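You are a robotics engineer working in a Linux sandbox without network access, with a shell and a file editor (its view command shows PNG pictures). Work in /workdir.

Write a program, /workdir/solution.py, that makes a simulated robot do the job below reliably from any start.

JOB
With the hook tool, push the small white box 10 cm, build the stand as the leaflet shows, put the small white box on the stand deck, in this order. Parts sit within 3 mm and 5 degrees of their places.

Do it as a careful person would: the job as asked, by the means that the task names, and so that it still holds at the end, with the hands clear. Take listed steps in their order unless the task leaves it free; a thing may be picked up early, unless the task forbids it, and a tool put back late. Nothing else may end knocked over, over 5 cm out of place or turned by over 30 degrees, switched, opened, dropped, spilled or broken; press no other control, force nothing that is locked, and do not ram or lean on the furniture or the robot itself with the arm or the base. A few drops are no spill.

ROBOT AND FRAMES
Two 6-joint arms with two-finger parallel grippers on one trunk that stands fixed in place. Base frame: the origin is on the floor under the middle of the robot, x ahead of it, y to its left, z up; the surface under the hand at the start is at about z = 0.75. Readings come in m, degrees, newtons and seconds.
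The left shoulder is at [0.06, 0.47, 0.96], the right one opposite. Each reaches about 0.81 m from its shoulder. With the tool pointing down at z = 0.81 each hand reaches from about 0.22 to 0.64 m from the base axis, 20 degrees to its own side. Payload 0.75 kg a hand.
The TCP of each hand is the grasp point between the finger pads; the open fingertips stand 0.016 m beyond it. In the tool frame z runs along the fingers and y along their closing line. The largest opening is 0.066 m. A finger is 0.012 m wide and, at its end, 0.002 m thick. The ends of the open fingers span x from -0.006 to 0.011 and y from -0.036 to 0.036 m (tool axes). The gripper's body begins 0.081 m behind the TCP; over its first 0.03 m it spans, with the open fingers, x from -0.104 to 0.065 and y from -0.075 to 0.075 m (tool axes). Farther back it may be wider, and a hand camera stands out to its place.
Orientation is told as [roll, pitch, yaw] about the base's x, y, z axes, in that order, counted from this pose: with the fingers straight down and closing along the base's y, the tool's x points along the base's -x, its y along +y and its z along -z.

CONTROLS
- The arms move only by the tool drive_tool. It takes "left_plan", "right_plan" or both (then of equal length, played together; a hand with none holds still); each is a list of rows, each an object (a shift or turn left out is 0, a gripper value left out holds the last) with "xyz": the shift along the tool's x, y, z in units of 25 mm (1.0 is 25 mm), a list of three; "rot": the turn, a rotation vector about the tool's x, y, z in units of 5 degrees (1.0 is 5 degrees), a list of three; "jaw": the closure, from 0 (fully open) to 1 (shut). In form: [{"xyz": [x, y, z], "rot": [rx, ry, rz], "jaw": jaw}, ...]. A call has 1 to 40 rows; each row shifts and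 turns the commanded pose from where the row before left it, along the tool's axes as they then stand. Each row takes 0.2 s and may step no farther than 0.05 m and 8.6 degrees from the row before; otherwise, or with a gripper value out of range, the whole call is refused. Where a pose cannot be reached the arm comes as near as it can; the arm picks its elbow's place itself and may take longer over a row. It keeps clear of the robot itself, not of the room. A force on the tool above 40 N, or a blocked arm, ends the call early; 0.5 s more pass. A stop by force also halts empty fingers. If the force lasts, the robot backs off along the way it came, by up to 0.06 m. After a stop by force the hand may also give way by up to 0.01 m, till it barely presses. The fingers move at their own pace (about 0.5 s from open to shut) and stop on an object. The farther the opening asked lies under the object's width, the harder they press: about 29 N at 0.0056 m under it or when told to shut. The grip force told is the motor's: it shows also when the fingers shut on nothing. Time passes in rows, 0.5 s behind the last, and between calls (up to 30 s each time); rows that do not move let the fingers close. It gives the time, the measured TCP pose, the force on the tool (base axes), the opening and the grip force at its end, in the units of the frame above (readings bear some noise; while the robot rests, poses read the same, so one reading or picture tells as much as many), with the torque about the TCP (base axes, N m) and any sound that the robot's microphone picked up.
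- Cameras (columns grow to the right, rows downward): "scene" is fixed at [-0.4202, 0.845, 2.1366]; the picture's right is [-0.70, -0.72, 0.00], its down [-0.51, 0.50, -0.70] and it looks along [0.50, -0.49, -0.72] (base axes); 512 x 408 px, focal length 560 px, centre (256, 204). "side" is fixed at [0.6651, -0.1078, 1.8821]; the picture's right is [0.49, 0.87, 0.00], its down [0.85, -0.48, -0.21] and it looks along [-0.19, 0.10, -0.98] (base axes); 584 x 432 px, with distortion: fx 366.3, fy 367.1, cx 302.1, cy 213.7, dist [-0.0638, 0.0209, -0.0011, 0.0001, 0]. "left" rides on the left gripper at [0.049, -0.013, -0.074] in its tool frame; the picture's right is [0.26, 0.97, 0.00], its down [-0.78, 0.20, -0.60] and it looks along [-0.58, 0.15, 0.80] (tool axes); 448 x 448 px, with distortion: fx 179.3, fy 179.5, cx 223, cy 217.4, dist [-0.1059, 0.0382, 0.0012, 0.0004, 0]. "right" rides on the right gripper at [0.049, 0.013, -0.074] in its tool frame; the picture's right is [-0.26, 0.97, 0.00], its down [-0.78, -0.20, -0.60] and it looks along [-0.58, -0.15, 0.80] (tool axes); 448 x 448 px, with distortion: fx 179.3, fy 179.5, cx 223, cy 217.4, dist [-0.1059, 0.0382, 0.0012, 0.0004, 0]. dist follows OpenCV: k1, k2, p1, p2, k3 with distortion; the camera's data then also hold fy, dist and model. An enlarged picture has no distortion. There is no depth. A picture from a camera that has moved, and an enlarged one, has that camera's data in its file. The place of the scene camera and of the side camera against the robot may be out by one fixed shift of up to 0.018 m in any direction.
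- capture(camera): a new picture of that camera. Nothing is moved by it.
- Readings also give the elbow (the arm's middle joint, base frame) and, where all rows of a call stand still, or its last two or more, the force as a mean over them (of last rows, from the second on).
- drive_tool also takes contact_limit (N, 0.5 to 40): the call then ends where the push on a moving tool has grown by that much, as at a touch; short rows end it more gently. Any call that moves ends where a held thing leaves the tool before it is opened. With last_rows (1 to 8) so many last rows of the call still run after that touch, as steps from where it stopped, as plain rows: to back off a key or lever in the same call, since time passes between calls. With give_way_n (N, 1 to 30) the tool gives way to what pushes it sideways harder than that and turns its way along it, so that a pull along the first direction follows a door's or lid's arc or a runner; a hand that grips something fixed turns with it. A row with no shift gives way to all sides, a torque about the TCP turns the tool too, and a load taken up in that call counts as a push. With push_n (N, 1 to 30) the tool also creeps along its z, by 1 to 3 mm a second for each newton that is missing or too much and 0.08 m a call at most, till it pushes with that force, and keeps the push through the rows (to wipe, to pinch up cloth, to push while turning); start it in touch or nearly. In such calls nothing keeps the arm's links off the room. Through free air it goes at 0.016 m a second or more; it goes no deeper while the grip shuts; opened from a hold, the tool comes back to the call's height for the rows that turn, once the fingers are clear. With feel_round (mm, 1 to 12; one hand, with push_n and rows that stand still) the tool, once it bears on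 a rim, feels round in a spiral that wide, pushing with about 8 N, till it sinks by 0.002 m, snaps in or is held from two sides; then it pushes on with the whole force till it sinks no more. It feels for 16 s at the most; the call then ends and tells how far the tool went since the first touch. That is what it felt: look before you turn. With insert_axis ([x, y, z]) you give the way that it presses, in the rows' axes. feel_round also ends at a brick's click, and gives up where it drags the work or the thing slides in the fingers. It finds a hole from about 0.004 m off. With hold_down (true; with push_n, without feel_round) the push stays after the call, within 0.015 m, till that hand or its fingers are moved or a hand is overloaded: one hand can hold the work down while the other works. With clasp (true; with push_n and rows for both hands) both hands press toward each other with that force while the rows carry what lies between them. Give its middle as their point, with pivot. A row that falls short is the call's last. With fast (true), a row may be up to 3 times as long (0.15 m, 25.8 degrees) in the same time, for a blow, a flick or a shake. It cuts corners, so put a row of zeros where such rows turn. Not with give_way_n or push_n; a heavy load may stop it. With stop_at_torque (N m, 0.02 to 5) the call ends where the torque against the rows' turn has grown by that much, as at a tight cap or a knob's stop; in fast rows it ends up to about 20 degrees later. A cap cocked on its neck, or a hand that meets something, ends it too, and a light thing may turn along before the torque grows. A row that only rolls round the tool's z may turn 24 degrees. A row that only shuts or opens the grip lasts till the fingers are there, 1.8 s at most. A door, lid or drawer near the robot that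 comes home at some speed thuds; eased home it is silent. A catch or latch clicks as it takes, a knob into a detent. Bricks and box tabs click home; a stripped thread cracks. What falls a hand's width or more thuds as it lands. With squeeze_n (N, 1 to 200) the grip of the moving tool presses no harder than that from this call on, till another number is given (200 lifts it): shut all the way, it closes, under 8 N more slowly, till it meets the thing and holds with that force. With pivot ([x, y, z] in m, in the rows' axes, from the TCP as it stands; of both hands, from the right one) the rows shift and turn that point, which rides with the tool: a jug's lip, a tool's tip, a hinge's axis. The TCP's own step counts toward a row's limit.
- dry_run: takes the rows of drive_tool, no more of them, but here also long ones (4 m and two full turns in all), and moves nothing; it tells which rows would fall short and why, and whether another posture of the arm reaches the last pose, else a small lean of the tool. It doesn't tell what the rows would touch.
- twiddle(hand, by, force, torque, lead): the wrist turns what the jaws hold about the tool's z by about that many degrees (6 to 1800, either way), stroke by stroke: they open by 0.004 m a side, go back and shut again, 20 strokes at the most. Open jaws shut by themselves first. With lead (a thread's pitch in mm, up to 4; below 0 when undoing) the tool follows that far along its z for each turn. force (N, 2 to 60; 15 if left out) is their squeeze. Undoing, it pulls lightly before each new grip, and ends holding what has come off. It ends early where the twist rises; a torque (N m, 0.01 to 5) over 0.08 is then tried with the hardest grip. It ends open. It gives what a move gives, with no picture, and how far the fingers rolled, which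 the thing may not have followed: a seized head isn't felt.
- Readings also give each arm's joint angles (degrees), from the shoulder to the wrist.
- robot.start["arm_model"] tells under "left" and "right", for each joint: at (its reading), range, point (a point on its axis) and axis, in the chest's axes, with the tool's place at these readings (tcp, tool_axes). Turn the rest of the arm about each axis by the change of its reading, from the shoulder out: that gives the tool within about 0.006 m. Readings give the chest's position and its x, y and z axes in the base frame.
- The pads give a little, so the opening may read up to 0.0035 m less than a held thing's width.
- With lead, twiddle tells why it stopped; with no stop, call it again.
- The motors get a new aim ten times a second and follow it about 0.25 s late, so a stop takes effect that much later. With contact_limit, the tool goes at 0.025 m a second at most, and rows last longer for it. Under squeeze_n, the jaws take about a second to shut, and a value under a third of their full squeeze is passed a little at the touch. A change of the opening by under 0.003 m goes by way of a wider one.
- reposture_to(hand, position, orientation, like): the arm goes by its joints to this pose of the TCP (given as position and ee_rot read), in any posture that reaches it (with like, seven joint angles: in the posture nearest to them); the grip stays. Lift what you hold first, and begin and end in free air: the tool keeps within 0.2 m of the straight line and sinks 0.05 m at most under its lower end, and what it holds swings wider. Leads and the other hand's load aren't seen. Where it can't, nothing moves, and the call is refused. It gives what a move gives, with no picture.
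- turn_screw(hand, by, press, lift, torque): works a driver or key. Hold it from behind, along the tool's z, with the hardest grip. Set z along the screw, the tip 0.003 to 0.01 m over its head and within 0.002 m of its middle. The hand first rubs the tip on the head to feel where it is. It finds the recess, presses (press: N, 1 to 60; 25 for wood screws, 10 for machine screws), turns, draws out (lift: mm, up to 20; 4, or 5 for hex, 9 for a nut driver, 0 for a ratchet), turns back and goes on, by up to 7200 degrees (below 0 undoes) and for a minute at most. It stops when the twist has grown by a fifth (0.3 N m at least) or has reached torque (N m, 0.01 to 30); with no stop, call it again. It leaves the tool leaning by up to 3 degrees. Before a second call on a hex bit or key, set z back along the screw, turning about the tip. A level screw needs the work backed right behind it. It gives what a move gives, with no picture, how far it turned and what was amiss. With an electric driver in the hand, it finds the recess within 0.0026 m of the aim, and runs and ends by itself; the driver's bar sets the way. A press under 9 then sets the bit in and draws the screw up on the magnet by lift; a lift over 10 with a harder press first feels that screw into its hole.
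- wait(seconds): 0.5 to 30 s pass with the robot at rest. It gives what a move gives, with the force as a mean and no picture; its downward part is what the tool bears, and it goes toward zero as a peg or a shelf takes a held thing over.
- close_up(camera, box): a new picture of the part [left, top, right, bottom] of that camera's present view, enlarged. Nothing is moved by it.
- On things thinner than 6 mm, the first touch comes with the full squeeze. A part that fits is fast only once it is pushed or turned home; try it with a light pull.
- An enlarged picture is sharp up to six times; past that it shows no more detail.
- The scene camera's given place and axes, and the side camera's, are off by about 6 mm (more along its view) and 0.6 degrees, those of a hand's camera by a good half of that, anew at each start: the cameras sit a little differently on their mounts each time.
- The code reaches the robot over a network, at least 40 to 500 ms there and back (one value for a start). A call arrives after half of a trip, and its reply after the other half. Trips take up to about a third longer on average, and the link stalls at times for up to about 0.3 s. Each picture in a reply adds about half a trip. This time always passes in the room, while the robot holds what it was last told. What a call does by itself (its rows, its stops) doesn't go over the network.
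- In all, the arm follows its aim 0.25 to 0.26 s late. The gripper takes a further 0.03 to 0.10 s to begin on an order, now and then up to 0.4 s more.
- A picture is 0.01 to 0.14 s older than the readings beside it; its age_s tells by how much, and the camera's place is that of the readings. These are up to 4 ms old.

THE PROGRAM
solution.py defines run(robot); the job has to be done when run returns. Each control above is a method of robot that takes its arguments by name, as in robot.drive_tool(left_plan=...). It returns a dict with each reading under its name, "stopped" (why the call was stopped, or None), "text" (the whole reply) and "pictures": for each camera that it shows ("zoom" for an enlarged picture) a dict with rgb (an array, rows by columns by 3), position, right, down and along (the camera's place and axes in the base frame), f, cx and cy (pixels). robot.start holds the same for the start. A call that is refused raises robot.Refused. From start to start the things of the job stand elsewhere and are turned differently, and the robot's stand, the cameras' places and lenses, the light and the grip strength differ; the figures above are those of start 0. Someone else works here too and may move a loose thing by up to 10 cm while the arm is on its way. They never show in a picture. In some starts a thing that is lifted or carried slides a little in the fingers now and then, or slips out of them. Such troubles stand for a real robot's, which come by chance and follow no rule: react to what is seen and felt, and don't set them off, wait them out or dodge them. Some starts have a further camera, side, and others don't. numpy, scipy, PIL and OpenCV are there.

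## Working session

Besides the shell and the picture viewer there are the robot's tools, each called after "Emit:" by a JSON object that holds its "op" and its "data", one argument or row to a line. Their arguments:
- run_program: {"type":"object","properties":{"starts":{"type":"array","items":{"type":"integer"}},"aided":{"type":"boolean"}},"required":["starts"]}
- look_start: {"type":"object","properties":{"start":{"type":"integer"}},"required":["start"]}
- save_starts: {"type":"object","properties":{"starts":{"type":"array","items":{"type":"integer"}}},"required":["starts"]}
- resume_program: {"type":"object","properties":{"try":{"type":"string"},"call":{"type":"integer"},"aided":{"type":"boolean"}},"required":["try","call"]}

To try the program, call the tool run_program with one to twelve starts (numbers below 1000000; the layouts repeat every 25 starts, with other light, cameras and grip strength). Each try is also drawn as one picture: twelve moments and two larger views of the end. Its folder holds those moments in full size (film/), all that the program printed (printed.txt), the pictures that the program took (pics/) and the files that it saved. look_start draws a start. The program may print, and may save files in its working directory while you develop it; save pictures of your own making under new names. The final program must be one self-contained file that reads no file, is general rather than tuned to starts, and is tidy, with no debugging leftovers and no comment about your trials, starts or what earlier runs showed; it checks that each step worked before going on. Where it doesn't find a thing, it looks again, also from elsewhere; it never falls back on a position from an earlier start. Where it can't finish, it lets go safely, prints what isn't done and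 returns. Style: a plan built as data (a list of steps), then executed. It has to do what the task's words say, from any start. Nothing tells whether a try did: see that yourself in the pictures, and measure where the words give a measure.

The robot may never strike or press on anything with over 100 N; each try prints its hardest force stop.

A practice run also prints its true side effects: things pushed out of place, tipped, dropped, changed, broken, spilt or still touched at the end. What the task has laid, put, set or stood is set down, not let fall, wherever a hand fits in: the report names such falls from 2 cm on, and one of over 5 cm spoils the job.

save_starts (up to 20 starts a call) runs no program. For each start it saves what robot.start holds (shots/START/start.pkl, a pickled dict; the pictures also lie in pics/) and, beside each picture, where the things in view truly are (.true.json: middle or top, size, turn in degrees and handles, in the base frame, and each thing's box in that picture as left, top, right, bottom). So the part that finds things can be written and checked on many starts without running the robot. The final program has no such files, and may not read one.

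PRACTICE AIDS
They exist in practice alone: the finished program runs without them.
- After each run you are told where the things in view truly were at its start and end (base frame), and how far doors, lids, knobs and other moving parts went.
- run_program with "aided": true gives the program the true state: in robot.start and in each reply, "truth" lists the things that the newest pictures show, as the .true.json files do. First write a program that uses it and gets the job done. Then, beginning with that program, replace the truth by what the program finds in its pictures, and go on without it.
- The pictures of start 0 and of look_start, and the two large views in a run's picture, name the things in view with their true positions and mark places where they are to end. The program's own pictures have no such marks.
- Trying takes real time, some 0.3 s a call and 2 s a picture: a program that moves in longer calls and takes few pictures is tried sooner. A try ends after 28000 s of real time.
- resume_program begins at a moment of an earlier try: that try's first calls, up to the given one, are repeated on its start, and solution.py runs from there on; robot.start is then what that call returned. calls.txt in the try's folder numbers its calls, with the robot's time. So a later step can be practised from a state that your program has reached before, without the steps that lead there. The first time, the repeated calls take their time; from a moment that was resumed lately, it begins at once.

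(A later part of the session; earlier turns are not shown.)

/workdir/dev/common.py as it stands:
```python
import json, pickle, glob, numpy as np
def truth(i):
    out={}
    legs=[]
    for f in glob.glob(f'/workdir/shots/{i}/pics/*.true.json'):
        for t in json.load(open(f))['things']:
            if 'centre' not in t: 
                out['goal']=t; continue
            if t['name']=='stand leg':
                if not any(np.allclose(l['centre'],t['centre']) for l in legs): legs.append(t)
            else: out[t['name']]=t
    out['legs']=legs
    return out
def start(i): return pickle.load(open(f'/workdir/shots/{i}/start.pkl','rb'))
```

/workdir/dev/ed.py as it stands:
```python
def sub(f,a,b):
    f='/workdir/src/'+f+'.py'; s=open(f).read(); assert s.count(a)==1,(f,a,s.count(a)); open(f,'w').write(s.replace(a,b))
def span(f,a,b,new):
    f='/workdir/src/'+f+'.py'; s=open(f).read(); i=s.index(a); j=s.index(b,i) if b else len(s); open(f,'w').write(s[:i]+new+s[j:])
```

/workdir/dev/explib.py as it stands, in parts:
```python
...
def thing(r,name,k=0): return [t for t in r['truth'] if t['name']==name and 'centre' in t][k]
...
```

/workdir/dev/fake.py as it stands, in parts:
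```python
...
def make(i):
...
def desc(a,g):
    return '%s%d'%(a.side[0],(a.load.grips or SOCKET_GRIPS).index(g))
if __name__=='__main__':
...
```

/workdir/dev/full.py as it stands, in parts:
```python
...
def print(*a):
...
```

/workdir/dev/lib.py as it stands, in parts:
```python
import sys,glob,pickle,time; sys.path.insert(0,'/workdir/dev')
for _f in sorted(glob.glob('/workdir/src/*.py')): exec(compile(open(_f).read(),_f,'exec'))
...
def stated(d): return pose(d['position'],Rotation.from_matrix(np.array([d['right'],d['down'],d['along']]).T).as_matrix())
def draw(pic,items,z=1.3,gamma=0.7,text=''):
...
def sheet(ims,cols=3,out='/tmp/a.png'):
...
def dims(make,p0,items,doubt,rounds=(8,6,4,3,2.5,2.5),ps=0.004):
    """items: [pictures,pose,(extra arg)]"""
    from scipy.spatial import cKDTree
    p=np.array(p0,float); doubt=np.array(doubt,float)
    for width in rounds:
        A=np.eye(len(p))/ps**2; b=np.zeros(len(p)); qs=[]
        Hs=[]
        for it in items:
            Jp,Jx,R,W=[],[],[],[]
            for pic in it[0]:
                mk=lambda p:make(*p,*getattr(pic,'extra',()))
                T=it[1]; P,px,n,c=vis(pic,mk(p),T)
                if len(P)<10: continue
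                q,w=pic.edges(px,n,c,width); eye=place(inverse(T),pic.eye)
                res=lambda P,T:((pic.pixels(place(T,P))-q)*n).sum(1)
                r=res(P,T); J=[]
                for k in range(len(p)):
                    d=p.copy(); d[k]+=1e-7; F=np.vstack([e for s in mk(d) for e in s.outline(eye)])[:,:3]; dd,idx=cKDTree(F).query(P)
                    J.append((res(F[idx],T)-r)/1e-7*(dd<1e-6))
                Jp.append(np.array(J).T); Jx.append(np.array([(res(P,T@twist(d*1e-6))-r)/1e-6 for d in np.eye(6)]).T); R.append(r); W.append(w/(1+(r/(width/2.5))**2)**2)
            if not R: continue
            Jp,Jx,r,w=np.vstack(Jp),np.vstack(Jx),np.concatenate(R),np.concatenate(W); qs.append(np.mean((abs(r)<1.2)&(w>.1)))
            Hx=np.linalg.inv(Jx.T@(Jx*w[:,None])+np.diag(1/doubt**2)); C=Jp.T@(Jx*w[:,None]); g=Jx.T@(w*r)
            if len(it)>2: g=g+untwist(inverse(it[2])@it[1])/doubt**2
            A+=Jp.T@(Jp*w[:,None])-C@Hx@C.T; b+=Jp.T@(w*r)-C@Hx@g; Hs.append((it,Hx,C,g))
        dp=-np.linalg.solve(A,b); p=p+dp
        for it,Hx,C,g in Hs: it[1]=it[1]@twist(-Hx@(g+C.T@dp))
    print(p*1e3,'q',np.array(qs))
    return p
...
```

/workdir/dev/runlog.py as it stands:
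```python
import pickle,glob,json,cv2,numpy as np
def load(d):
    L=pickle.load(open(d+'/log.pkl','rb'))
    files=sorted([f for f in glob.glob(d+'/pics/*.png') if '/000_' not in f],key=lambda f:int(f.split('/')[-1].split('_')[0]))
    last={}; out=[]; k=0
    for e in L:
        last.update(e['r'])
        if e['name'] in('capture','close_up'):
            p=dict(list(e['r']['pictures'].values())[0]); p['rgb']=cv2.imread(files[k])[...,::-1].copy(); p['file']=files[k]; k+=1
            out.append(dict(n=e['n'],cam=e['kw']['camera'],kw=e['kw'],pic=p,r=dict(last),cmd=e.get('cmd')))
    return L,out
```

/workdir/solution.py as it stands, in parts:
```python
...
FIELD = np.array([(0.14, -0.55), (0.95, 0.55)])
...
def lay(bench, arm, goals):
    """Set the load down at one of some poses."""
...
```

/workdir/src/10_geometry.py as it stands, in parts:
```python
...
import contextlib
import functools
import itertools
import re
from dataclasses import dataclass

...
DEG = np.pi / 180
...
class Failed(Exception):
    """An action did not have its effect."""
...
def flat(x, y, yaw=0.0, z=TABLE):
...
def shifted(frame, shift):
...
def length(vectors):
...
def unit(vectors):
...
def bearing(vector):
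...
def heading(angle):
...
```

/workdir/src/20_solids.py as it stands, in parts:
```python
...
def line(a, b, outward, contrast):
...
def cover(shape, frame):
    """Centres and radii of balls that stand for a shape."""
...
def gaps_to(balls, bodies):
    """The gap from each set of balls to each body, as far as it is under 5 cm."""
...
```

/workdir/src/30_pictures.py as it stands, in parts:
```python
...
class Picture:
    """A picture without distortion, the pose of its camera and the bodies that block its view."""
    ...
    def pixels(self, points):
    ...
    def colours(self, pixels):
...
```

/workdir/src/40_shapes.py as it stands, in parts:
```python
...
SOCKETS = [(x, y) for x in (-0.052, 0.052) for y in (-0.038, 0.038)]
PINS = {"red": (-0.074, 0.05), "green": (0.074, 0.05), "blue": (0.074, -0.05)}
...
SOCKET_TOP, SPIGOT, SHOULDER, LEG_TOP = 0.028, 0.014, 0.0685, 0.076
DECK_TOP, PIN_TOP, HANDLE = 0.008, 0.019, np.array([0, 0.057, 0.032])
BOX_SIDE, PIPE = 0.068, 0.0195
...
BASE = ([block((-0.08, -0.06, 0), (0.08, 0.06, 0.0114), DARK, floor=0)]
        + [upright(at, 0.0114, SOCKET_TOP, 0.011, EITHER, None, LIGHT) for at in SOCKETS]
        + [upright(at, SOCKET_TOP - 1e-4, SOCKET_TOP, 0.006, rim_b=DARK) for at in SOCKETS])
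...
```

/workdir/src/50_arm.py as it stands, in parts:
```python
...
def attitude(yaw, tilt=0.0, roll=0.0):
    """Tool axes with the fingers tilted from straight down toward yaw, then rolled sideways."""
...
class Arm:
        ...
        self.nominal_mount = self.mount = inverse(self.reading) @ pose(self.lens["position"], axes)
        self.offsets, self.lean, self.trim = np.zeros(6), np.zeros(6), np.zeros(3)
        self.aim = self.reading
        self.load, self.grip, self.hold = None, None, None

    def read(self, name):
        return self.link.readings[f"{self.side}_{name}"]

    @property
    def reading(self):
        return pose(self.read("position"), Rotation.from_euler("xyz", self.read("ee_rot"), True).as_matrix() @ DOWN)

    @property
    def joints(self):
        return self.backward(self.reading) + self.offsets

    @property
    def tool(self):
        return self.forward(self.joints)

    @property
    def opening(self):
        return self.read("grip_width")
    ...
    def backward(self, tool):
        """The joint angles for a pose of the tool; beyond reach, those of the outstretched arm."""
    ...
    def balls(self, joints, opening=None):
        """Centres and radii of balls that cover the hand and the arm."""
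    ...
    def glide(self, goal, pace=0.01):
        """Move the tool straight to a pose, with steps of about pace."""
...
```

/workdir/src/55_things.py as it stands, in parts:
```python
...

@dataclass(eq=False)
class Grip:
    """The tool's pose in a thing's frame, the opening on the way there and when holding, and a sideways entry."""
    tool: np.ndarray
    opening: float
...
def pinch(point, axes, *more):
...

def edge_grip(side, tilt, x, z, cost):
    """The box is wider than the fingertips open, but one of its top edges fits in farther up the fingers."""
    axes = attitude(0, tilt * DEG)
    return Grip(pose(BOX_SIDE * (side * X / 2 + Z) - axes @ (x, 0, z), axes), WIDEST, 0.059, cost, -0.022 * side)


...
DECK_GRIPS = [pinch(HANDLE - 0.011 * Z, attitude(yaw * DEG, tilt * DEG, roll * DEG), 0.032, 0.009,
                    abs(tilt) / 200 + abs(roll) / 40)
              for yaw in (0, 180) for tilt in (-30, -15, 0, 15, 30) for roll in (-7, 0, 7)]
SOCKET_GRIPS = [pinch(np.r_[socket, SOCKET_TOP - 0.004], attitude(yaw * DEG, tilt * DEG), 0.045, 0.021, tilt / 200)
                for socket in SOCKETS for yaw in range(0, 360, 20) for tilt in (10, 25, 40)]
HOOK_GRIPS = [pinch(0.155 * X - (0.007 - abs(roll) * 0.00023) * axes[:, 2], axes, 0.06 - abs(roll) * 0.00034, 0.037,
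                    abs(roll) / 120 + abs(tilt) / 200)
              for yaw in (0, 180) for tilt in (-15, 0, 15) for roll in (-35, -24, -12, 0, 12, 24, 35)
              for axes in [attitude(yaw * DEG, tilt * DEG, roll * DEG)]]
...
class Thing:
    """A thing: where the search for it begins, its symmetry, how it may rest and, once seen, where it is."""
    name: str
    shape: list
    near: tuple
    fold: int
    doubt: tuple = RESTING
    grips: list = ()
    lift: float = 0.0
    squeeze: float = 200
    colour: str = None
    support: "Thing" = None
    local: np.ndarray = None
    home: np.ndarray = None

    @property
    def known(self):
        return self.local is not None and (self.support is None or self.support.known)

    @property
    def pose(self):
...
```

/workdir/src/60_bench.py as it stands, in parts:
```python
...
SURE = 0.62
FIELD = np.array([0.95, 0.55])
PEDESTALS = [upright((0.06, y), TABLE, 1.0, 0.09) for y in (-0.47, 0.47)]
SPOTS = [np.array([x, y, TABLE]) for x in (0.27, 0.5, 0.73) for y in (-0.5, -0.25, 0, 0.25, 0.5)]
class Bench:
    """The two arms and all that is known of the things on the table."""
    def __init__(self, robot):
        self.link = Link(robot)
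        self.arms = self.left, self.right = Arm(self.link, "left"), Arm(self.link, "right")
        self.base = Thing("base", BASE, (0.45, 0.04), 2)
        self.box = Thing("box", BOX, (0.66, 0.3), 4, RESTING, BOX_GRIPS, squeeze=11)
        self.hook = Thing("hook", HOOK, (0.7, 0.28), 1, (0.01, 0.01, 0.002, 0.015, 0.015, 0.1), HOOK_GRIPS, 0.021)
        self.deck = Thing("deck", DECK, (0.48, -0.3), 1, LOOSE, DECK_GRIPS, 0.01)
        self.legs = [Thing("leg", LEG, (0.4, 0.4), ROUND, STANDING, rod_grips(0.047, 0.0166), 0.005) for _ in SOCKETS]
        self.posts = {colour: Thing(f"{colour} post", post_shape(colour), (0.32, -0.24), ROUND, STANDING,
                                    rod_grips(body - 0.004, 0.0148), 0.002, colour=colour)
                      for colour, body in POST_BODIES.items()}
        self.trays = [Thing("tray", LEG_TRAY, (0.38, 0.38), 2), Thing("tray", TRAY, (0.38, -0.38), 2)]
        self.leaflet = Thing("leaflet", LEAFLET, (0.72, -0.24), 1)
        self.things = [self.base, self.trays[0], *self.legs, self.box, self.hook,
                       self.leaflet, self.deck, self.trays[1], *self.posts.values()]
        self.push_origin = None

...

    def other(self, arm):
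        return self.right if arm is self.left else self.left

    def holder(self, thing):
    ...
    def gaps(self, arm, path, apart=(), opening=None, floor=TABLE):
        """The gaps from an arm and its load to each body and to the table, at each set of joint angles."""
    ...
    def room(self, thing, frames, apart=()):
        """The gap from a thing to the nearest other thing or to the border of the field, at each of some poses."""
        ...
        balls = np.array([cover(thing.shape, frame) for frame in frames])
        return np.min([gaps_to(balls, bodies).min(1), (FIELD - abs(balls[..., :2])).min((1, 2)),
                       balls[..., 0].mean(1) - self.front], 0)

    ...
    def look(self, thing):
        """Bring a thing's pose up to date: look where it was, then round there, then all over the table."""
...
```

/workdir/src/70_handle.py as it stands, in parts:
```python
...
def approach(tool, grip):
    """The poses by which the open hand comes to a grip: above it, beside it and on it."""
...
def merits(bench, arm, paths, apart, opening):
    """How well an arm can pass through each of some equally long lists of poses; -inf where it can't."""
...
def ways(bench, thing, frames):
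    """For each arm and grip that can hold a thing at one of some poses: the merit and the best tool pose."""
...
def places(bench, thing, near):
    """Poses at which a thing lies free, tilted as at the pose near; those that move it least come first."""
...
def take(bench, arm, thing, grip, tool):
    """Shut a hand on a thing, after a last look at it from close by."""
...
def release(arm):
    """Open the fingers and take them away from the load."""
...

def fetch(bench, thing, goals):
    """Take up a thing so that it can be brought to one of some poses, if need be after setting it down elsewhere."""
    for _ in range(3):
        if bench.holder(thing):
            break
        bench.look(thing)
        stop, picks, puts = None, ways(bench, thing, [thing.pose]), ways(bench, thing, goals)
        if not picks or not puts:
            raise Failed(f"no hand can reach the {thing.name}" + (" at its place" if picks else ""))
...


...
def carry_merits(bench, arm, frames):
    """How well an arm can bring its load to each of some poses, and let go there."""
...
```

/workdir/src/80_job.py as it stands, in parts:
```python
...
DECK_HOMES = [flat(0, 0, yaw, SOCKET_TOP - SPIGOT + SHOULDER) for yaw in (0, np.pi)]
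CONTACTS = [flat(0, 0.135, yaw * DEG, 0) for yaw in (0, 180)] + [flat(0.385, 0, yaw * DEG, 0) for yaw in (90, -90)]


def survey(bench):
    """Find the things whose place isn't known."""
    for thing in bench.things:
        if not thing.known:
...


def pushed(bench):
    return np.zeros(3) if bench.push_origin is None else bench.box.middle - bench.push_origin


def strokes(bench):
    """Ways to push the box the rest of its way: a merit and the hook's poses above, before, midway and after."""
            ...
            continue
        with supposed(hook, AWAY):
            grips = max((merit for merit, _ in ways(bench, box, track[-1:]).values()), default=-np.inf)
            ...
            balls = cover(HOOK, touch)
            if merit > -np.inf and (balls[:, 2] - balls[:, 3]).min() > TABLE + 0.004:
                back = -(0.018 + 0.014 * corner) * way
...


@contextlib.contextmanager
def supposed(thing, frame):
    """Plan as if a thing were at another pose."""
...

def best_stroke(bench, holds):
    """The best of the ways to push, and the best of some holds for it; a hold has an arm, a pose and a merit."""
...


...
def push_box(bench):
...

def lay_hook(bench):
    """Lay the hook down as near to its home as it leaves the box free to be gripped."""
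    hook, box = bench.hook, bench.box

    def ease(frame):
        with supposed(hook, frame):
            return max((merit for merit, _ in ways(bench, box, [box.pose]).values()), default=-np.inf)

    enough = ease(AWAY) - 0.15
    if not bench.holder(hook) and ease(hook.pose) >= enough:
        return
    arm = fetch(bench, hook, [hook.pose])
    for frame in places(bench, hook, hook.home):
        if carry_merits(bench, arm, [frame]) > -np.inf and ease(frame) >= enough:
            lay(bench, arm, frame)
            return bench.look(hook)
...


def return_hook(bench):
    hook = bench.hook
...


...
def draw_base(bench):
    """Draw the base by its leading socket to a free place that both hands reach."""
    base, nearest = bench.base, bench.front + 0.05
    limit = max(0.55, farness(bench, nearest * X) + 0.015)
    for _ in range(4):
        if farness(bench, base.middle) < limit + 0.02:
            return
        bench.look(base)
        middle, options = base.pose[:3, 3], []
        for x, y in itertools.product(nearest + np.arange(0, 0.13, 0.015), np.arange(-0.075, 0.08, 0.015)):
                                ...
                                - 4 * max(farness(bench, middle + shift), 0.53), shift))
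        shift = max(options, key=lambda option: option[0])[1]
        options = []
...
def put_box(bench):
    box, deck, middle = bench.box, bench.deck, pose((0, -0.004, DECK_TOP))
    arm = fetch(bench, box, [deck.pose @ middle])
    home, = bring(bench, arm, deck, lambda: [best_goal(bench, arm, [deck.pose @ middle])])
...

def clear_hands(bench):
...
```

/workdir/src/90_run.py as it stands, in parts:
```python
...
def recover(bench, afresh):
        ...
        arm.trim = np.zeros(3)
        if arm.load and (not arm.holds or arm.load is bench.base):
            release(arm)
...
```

View /tmp/a.png

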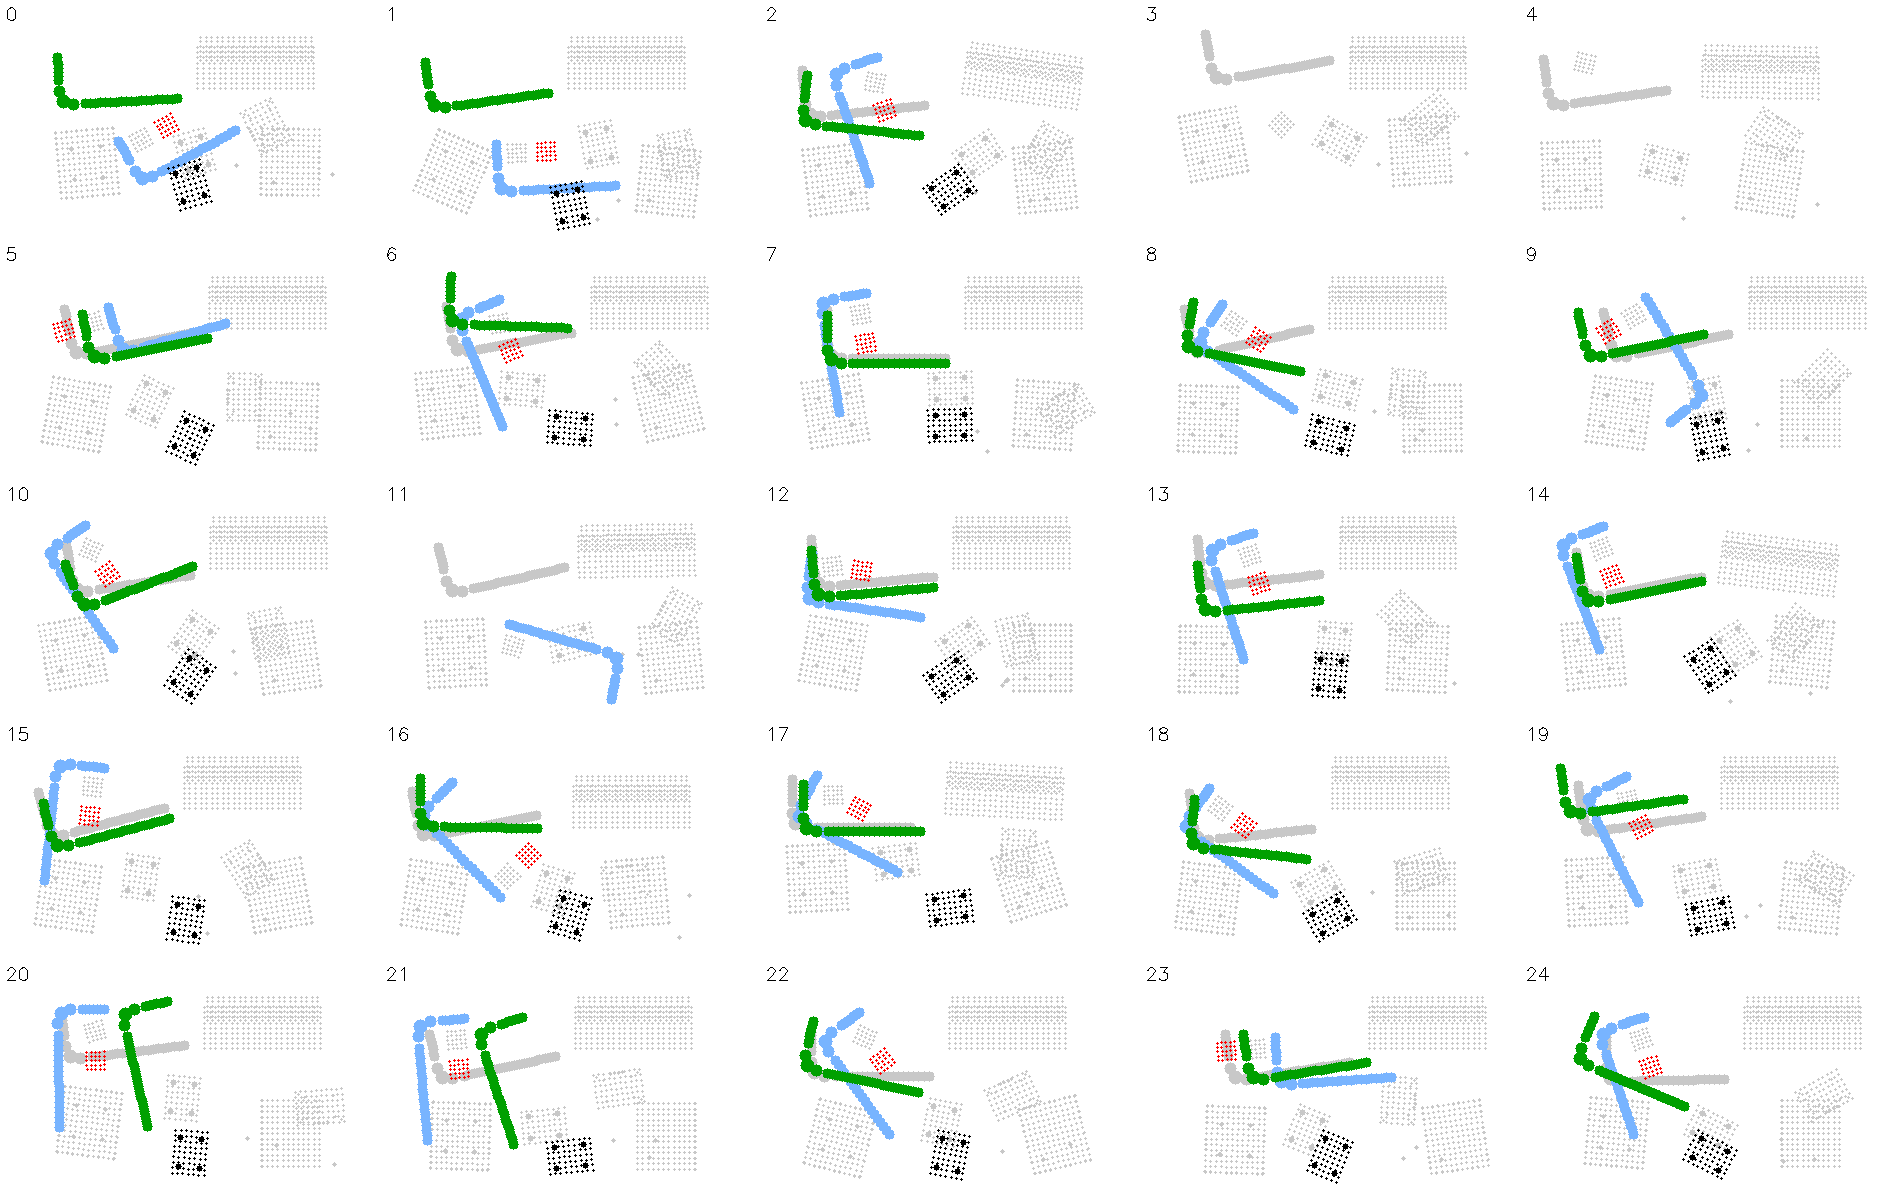

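```bash
cd /workdir && python - <<'EOF'
import sys; sys.path.insert(0,'/workdir/dev')
from lib import *
from common import truth,start
ims=[]
y,x=np.meshgrid(np.arange(.95,-.05,-1/330),np.arange(1.05,.1,-1/250)); G=np.stack([x,y,0*x+.76],-1)
for i in range(25):
    s=start(i)['pictures']['scene']; p=Picture(s,stated(s)); im=p.colours(p.pixels(G))[...,::-1]; im=np.clip(im*200/np.percentile(im,85),0,255).astype(np.uint8).copy()
    for Y in (.55,.65): cv2.line(im,(int((.95-Y)*330),0),(int((.95-Y)*330),300),(0,0,255))
    for X_ in (.2,.9): cv2.line(im,(0,int((1.05-X_)*250)),(400,int((1.05-X_)*250)),(0,255,0))
    cv2.putText(im,str(i),(5,20),0,.6,(0,255,255)); ims.append(im)
sheet(ims,5)
EOF
```

```text
(no output)
```

View /tmp/a.png

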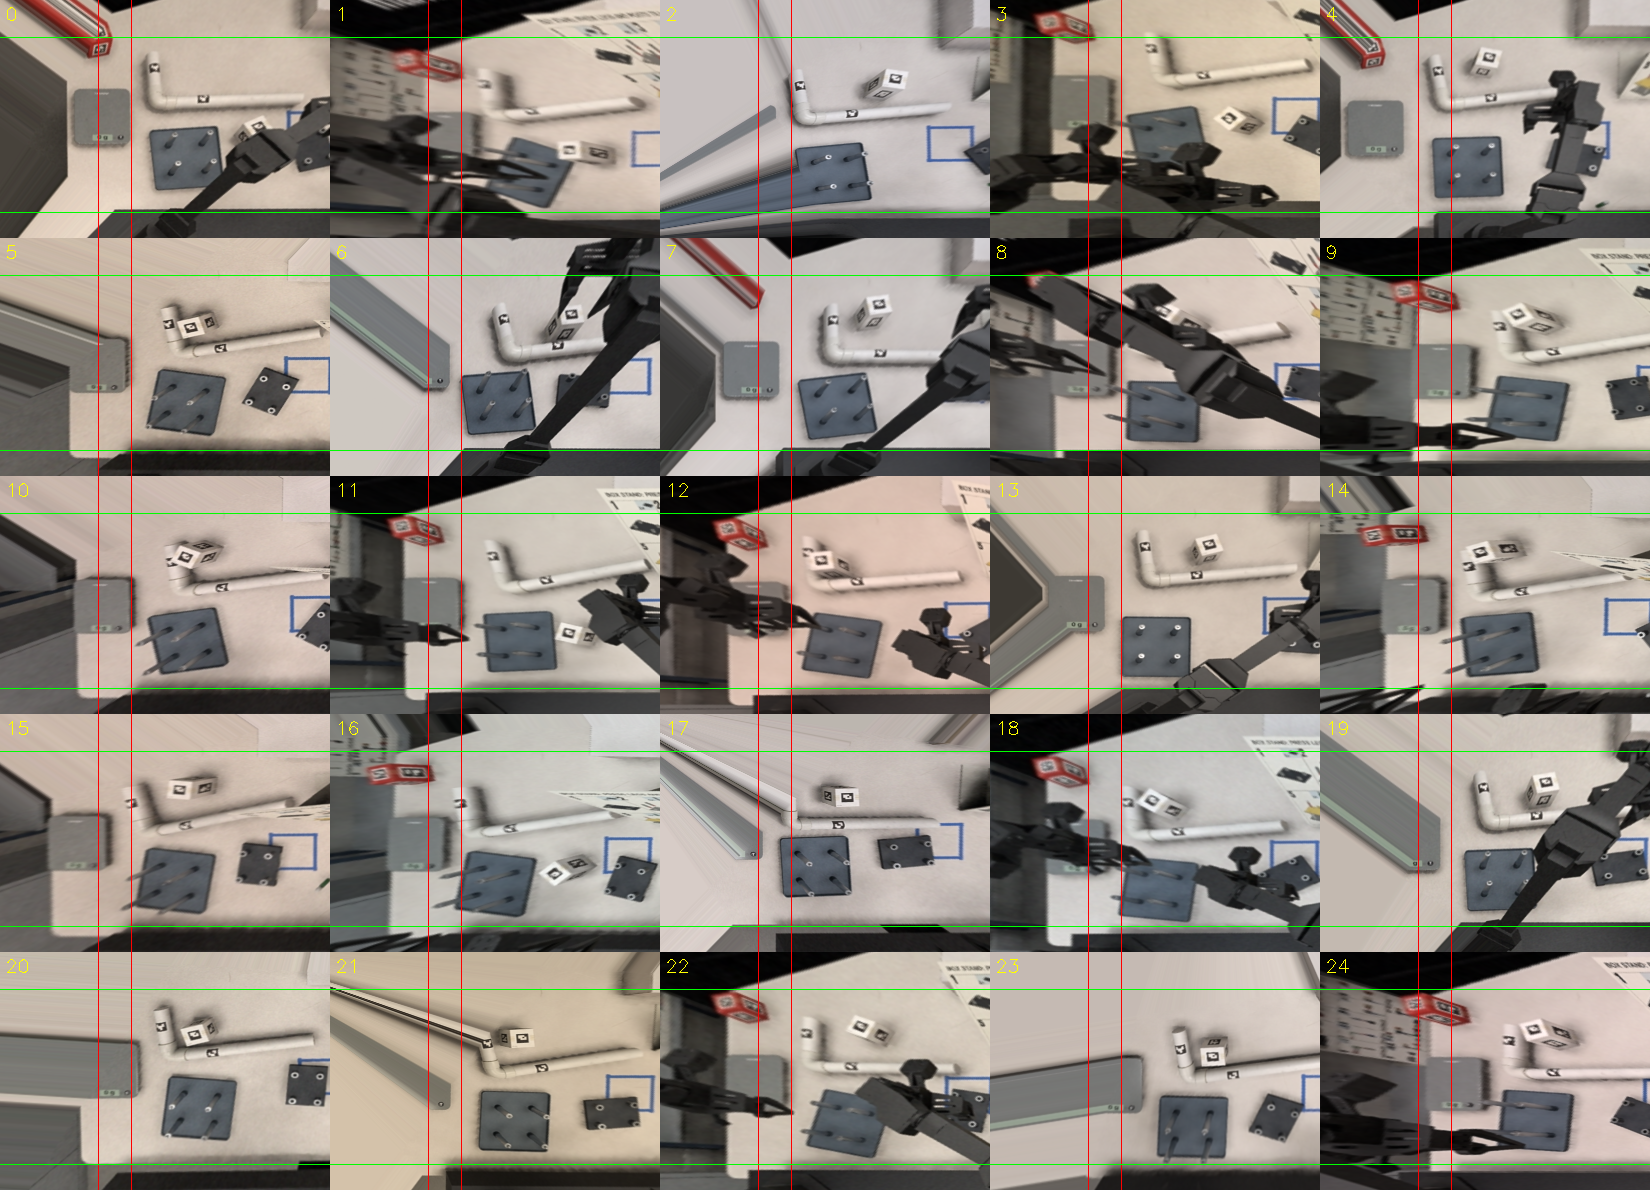

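```bash
cd /workdir && python - <<'EOF'
import sys; sys.path.insert(0,'dev')
from ed import *
sub('60_bench','FIELD = np.array([0.95, 0.55])\n','')
span('60_bench','    @property\n    def front','    def other','''    @property
    def field(self):
        """Two corners of the part of the table that the job's things take up; beyond lie its edge and other gear."""
        points = np.vstack([cover(thing.shape, thing.home)[:, :2] for thing in self.things])
        return points.min(0) - (0, 0.02), points.max(0) + (0.08, 0.05)

''')
sub('60_bench','''        return np.min([gaps_to(balls, bodies).min(1), (FIELD - abs(balls[..., :2])).min((1, 2)),
                       balls[..., 0].mean(1) - self.front], 0)''','''        low, high = self.field
        return np.c_[gaps_to(balls, bodies), balls[..., :2].mean(1) - low, high - balls[..., :2].max(1)].min(1)''')
sub('80_job','bench.front + 0.05','bench.field[0][0] + 0.05')
EOF
cat > dev/d1.py <<'EOF'
import sys; sys.path.insert(0,'/workdir/dev')
from fake import *
for i in map(int,sys.argv[1:]):
    b=make(i); clear_hands(b); picks=ways(b,b.hook,[b.hook.pose]); print(i,'picks',[(a.side[0],HOOK_GRIPS.index(g),round(m,2)) for (a,g),(m,_) in picks.items()])
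    O=strokes(b); room=b.room(b.hook,[f for _,s in O for f in s],[b.box]).reshape(-1,4).min(1)
    dirs=np.array([round(bearing((s[3]-s[1])[:,3])/DEG) for _,s in O])
    for d in sorted(set(dirs)):
        idx=[k for k in np.flatnonzero(dirs==d) if room[k]>.004]; best=(-9,)
        for (a,g),(m,_) in picks.items():
            if idx:
                r=merits(b,a,[[f@g.tool for f in O[k][1]] for k in idx],[b.hook,b.box],2*PIPE); best=max(best,(round(r.max(),2),round(m,2)))
        print('  dir',d,'merit %.2f'%max(O[k][0] for k in np.flatnonzero(dirs==d)),'n',(dirs==d).sum(),'free',len(idx),'reach',*best)
EOF
python dev/d1.py 3 12 8 | sed 's/np.float64//g' | cut -c1-400
```

```text
3 picks []
  dir -179 merit -1.48 n 54 free 15 reach -9
  dir -164 merit -1.41 n 54 free 1 reach -9
  dir -149 merit -1.30 n 54 free 1 reach -9
  dir 31 merit -2.14 n 54 free 0 reach -9
  dir 46 merit -1.46 n 54 free 3 reach -9
  dir 61 merit -1.67 n 54 free 27 reach -9
  dir 136 merit -1.12 n 54 free 8 reach -9
  dir 151 merit -1.23 n 54 free 20 reach -9
  dir 166 merit -1.40 n 54 free 8 reach -9
12 picks [('l', 4, (-0.46)), ('l', 5, (-0.68)), ('l', 10, (-0.46)), ('l', 11, (-0.25)), ('l', 12, (-0.56)), ('l', 17, (-0.35)), ('l', 18, (-0.31)), ('l', 19, (-0.77)), ('l', 22, (-0.78)), ('l', 23, (-0.31)), ('l', 24, (-0.36)), ('l', 29, (-0.61)), ('l', 30, (-0.27)), ('l', 31, (-0.45)), ('l', 36, (-0.74)), ('l', 37, (-0.49))]
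  dir -173 merit -1.03 n 54 free 25 reach -0.0 -0.49
  dir -158 merit -1.23 n 54 free 10 reach -0.02 -0.49
  dir -143 merit -1.46 n 54 free 5 reach -0.04 -0.49
  dir -128 merit -1.56 n 54 free 11 reach -0.05 -0.49
  dir -113 merit -1.57 n 54 free 11 reach -0.06 -0.25
  dir -98 merit -1.70 n 54 free 11 reach -0.05 -0.25
  dir 97 merit -1.21 n 54 free 12 reach -0.06 -0.46
  dir 112 merit -1.33 n 54 free 3 reach -0.2 -0.77
  dir 127 merit -1.47 n 54 free 13 reach -0.04 -0.35
  dir 142 merit -1.53 n 54 free 15 reach -0.15 -0.46
  dir 157 merit -1.47 n 54 free 15 reach -9
  dir 172 merit -1.27 n 54 free 15 reach -9
8 picks [('l', 5, (-1.03)), ('l', 12, (-0.85)), ('l', 19, (-1.14)), ('l', 22, (-1.17)), ('l', 23, (-0.76)), ('l', 29, (-0.93)), ('l', 36, (-1.08))]
  dir -169 merit -1.50 n 54 free 7 reach -0.03 -1.08
  dir -154 merit -1.51 n 54 free 6 reach -0.04 -1.08
  dir -139 merit -1.37 n 54 free 11 reach -0.06 -0.93
  dir -124 merit -1.24 n 54 free 12 reach -0.06 -0.93
  dir 101 merit -1.75 n 54 free 16 reach -0.12 -0.76
  dir 116 merit -1.56 n 54 free 14 reach -0.11 -0.76
  dir 131 merit -1.33 n 54 free 8 reach -0.46 -0.76
  dir 146 merit -1.00 n 54 free 7 reach -9
  dir 161 merit -1.22 n 54 free 8 reach -9
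  dir 176 merit -1.40 n 54 free 5 reach -9
```

```bash
cd /workdir && python - <<'EOF'
import sys; sys.path.insert(0,'dev')
from ed import *
span('55_things','SOCKET_GRIPS','\n\n@dataclass(eq=False)\nclass Thing','''HOOK_GRIPS = ([pinch(0.155 * X - (0.007 - abs(roll) * 0.00023) * axes[:, 2], axes, 0.06 - abs(roll) * 0.00034, 0.038,
                     abs(roll) / 120 + abs(tilt) / 200)
               for yaw in (0, 180) for tilt in (-25, -12, 0, 12, 25) for roll in (-24, -12, 0, 12, 24)
               for axes in [attitude(yaw * DEG, tilt * DEG, roll * DEG)]]
              + [pinch(0.05 * Y, attitude(90 * DEG, tilt * DEG), 0.064, 0.045, 1.6) for tilt in (30, 42)])
''')
sub('55_things','def edge_grip','''def knob_grips(knobs, height, width):
    """Grips on round knobs, by which a thing can be drawn over the table."""
    return [pinch(np.r_[at, height], attitude(yaw * DEG, tilt * DEG), width + 0.024, width, tilt / 200)
            for at in knobs for yaw in range(0, 360, 20) for tilt in (10, 25, 40)]


def edge_grip''')
sub('55_things','''    colour: str = None
''','''    colour: str = None
    knobs: list = ()
''')
sub('60_bench','Thing("base", BASE, (0.45, 0.04), 2)','Thing("base", BASE, (0.45, 0.04), 2, knobs=knob_grips(SOCKETS, SOCKET_TOP - 0.004, 0.021))')
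sub('60_bench','LOOSE, DECK_GRIPS, 0.01)','LOOSE, DECK_GRIPS, 0.01,\n                          knobs=knob_grips(PINS.values(), PIN_TOP + 0.001, 0.005))')
sub('70_handle','def fetch','''def draw(bench, thing, shift):
    """Draw a thing over the table by its leading knob."""
    tools, options = [thing.pose @ grip.tool for grip in thing.knobs], []
    paths = [(*approach(tool, grip), shifted(tool, shift)) for tool, grip in zip(tools, thing.knobs)]
    for arm in bench.arms:
        ease = merits(bench, arm, paths, [thing], thing.knobs[0].opening)
        options += [(merit - grip.cost + 10 * (tool[:3, 3] - thing.middle) @ unit(shift), arm, grip, tool)
                    for merit, grip, tool in zip(ease, thing.knobs, tools)]
    merit, arm, grip, tool = max(options, key=lambda option: option[0])
    if merit == -np.inf:
        raise Failed(f"no hand can reach the {thing.name}")
    take(bench, arm, thing, grip, tool)
    arm.glide(shifted(arm.tool, shift - 0.002 * Z), 0.007)
    release(arm)


def fetch''')
sub('70_handle','''        if not picks or not puts:''','''        if thing.knobs and not picks:
            homeward = min((arm.shoulder - thing.middle for arm in bench.arms), key=length)
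            draw(bench, thing, 0.05 * heading(bearing(homeward)))
            continue
        if not picks or not puts:''')
sub('70_handle','''    for _ in range(3):
        if bench.holder(thing):''','''    for _ in range(4):
        if bench.holder(thing):''')
span('80_job','        shift = max(options','        bench.look(base)\n    raise','''        draw(bench, base, max(options, key=lambda option: option[0])[1])
''')
sub('90_run','arm.load is bench.base','arm.grip in arm.load.knobs')
span('80_job','CONTACTS','\n\ndef survey','''CONTACTS = ([flat(0, y, yaw * DEG, 0) for y, yaw in ((0.135, 0), (0.11, 0), (0.135, 180))]
            + [flat(x, 0, yaw * DEG, 0) for x in (0.28, 0.385) for yaw in (90, -90)])
''')
span('80_job','        with supposed(hook, AWAY):','        undone','''        outward = min((track[-1][:3, 3] - arm.shoulder for arm in bench.arms), key=length)
        grips = max(box_ease(bench, shifted(track[-1], 0.012 * heading(bearing(outward))), AWAY), 4 - 10 * length(outward) - 1)
''')
sub('80_job','4 - 10 * length(outward) - 1','min(-3, 3 - 10 * length(outward))')
sub('80_job','if merit > -np.inf and (balls','if (balls')
sub('80_job','def pushed(','''def box_ease(bench, box_pose, hook_pose):
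    """How well the box could be gripped at a pose, with the hook at another."""
    hook = bench.hook
    known, hook.pose = hook.pose, hook_pose
    found = ways(bench, bench.box, [box_pose], [hook] * (hook_pose is AWAY))
    hook.pose = known
    return max((merit for merit, _ in found.values()), default=-np.inf)


def pushed(''')
EOF
grep -n "arm.load\]" src/*.py
```

```text
src/70_handle.py:36:        merit = merits(bench, arm, [approach(tool, grip) for tool in tools], [thing, arm.load], grip.opening) - grip.cost / 2
src/70_handle.py:171:    return merits(bench, arm, paths, [arm.load], arm.grip.opening)
```

```bash
cd /workdir && python - <<'EOF'
import sys; sys.path.insert(0,'dev')
from ed import *
span('80_job','def box_ease','def pushed(','''def box_ease(bench, box_pose, hook_pose):
    """How well the box could be gripped at a pose, with the hook laid down at another."""
    supposed = copy.copy(bench)
    supposed.arms = supposed.left, supposed.right = [copy.copy(arm) for arm in bench.arms]
    supposed.left.load = supposed.right.load = None
    supposed.things = [replace(thing, local=hook_pose) if thing is bench.hook else thing for thing in bench.things]
    return max((merit for merit, _ in ways(supposed, bench.box, [box_pose]).values()), default=-np.inf)


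''')
span('80_job','@contextlib','def best_stroke','')
span('80_job','def lay_hook','def return_hook','''def lay_hook(bench):
    """Lay the hook down as near to its home as it leaves the box free to be gripped."""
    hook, box = bench.hook, bench.box
    enough = box_ease(bench, box.pose, AWAY) - 0.1
    if not bench.holder(hook) and box_ease(bench, box.pose, hook.pose) >= enough:
        return
    arm = fetch(bench, hook, [hook.pose])
    for frame in places(bench, hook, hook.home):
        if carry_merits(bench, arm, [frame]) > -0.9 and box_ease(bench, box.pose, frame) >= enough:
            lay(bench, arm, frame)
            return bench.look(hook)
    raise Failed("there is no room for the hook")


''')
sub('70_handle','[thing, arm.load], grip.opening)','[thing], grip.opening)')
sub('10_geometry','import functools','import copy\nimport functools')
sub('10_geometry','import dataclass','import dataclass, replace')
sub('80_job','''    arm = fetch(bench, box, [deck''','''    if not bench.holder(box):
        bench.look(box)
        if box_ease(bench, box.pose, AWAY) == -np.inf:
            bench.push_origin = None
            push_box(bench)
        lay_hook(bench)
    arm = fetch(bench, box, [deck''')
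EOF
sed -i "s/(a.load.grips or SOCKET_GRIPS)/(list(a.load.grips)+list(a.load.knobs))/" dev/fake.py
python dev/d1.py 3 | sed 's/np.float64//g' | cut -c1-400
cat > dev/d2.py <<'EOF'
import sys; sys.path.insert(0,'/workdir/dev')
import lib,runpy,numpy as np
g=lib.Bench.go
def go(b,a,t):
    try: g(b,a,t)
    except lib.Failed:
        q=a.backward(t); print('from',a.joints/lib.DEG,a.tool[:3,3],'to',q/lib.DEG,t[:3,3]); print(b.gaps(a,[a.joints,q])*1e3); raise
lib.Bench.go=go
runpy.run_path('/workdir/dev/fake.py',run_name='__main__')
EOF
python dev/d2.py 2 11 3
```

```text
3 picks [('l', 51, (-1.23))]
  dir -179 merit -1.48 n 82 free 26 reach -0.49 -1.23
  dir -164 merit -1.41 n 82 free 4 reach -0.64 -1.23
  dir -149 merit -1.30 n 82 free 5 reach -0.5 -1.23
  dir -59 merit -5.22 n 82 free 17 reach -0.21 -1.23
  dir -44 merit -5.05 n 82 free 0 reach -9
  dir -29 merit -5.32 n 82 free 11 reach -9
  dir -14 merit -5.47 n 82 free 11 reach -9
  dir 1 merit -5.45 n 82 free 7 reach -9
  dir 16 merit -5.23 n 82 free 7 reach -9
  dir 31 merit -4.86 n 82 free 0 reach -9
  dir 46 merit -1.30 n 82 free 10 reach -0.26 -1.23
  dir 61 merit -1.75 n 82 free 40 reach -0.21 -1.23
  dir 136 merit -1.12 n 82 free 11 reach -9
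  dir 151 merit -1.22 n 82 free 21 reach -9
  dir 166 merit -1.40 n 82 free 18 reach -9Traceback (most recent call last):
  File "/workdir/dev/d2.py", line 9, in <module>
    runpy.run_path('/workdir/dev/fake.py',run_name='__main__')
    ~~~~~~~~~~~~~~^^^^^^^^^^^^^^^^^^^^^^^^^^^^^^^^^^^^^^^^^^^^
  File "<frozen runpy>", line 294, in run_path
  File "<frozen runpy>", line 98, in _run_module_code
  File "<frozen runpy>", line 88, in _run_code
  File "/workdir/dev/fake.py", line 51, in <module>
    clear_hands(b); push_box(b); paint(im,b,[b.box],(0,0,255)); lay_hook(b); paint(im,b,[b.hook],(0,160,0)); draw_base(b); paint(im,b,[b.base],(0,0,0))
                                                                                                             ~~~~~~~~~^^^
  File "/workdir/src/80_job.py", line 154, in draw_base
    draw(bench, base, max(options, key=lambda option: option[0])[1])
    ~~~~^^^^^^^^^^^^^^^^^^^^^^^^^^^^^^^^^^^^^^^^^^^^^^^^^^^^^^^^^^^^
  File "/workdir/dev/lib.py", line 7, in draw
    im=cv2.resize((255*(pic.rgb[...,::-1]/255.)**gamma).astype(np.uint8),None,fx=z,fy=z,interpolation=cv2.INTER_CUBIC)
                        ^^^^^^^
AttributeError: 'Bench' object has no attribute 'rgb'
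```

```bash
cd /workdir && sed -i 's/def draw(bench/def drag(bench/; s/ draw(bench, / drag(bench, /' src/70_handle.py src/80_job.py && python dev/d2.py 2 11 3 7 15
```

```text
from [36.92 30.17 119.74 92.61 46.98 -142.31] [0.31 -0.10 0.82] to [88.54 32.87 78.91 -58.29 73.43 105.31] [0.24 0.03 0.95]
[[13.45 50.00 8.56 50.00 50.00 50.00 50.00 50.00 50.00 -2.50 42.34 5.31 50.00 50.00 50.00 30.00]
 [50.00 50.00 50.00 50.00 50.00 50.00 50.00 50.00 50.00 50.00 50.00 50.00 50.00 50.00 50.00 168.50]]
2 20s rows 1525 hook:l46/15>2 base:r18/27>25 leg:l0/29>24 leg:l0/30>19 leg:l1/25>30 leg:l1/25>29 deck:r7/32>34 red :r0/26>25 gree:r4/19 FAILED the right arm has no free way @['fit_post', 'seat', 'bring', 'go', 'go']
from [2.73 -28.29 121.32 -0.49 76.98 2.79] [0.30 -0.46 1.04] to [86.82 52.89 37.58 -32.07 67.31 15.97] [0.19 0.17 0.93]
[[50.00 50.00 50.00 50.00 50.00 50.00 50.00 50.00 50.00 50.00 50.00 50.00 50.00 50.00 50.00 50.00 273.17]
 [50.00 50.00 50.00 50.00 50.00 50.00 50.00 50.00 50.00 50.00 50.00 50.00 50.00 50.00 50.00 37.55 153.61]]
11 3s rows 252 hook:l36/13 FAILED the right arm has no free way @['push_box', 'look', 'confirm', '<genexpr>', 'view', 'face', 'go', 'go']
3 8s rows 1860 hook:l51/5>5 base:r54/20>27 leg:l0/26>18 leg:l0/27>24 leg:l0/26>25 leg:l1/25>32 deck:r25/31>26 red :r0/25>17 gree:r1/21>38 blue:r1/25>36 box:l0/11>27
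from [33.67 37.52 103.05 65.81 63.89 -134.99] [0.32 -0.10 0.82] to [51.75 36.09 73.16 59.72 63.22 -95.60] [0.29 0.07 0.95]
[[24.86 50.00 44.92 26.71 50.00 50.00 50.00 50.00 50.00 3.56 42.27 20.53 50.00 50.00 50.00 30.00]
 [50.00 50.00 50.00 50.00 50.00 50.00 50.00 50.00 50.00 50.00 50.00 50.00 50.00 50.00 50.00 168.50]]
7 15s rows 1438 hook:l46/13>16 base:l3/20>23 leg:l0/30>22 leg:l0/32>25 leg:l1/25>30 leg:l1/25>28 deck:r7/28>28 red :r0/29>28 gree:r4/26 FAILED the right arm has no free way @['fit_post', 'seat', 'bring', 'go', 'go']
from [37.36 58.78 57.86 52.62 85.86 -119.88] [0.37 -0.03 0.82] to [92.57 28.85 85.92 -54.06 84.04 116.17] [0.20 -0.02 0.95]
[[20.46 50.00 15.17 50.00 50.00 50.00 50.00 50.00 50.00 -2.03 50.00 6.74 50.00 50.00 50.00 30.00]
 [50.00 50.00 50.00 50.00 50.00 50.00 50.00 50.00 50.00 50.00 50.00 50.00 50.00 50.00 50.00 168.50]]
15 13s rows 1442 hook:l46/5>9 base:l42/25>28 leg:l0/30>26 leg:l1/25>32 leg:l1/25>32 leg:l1/25>24 deck:r22/28>36 red :r0/28>25 gree:r4/5 FAILED the right arm has no free way @['fit_post', 'seat', 'bring', 'go', 'go']
```

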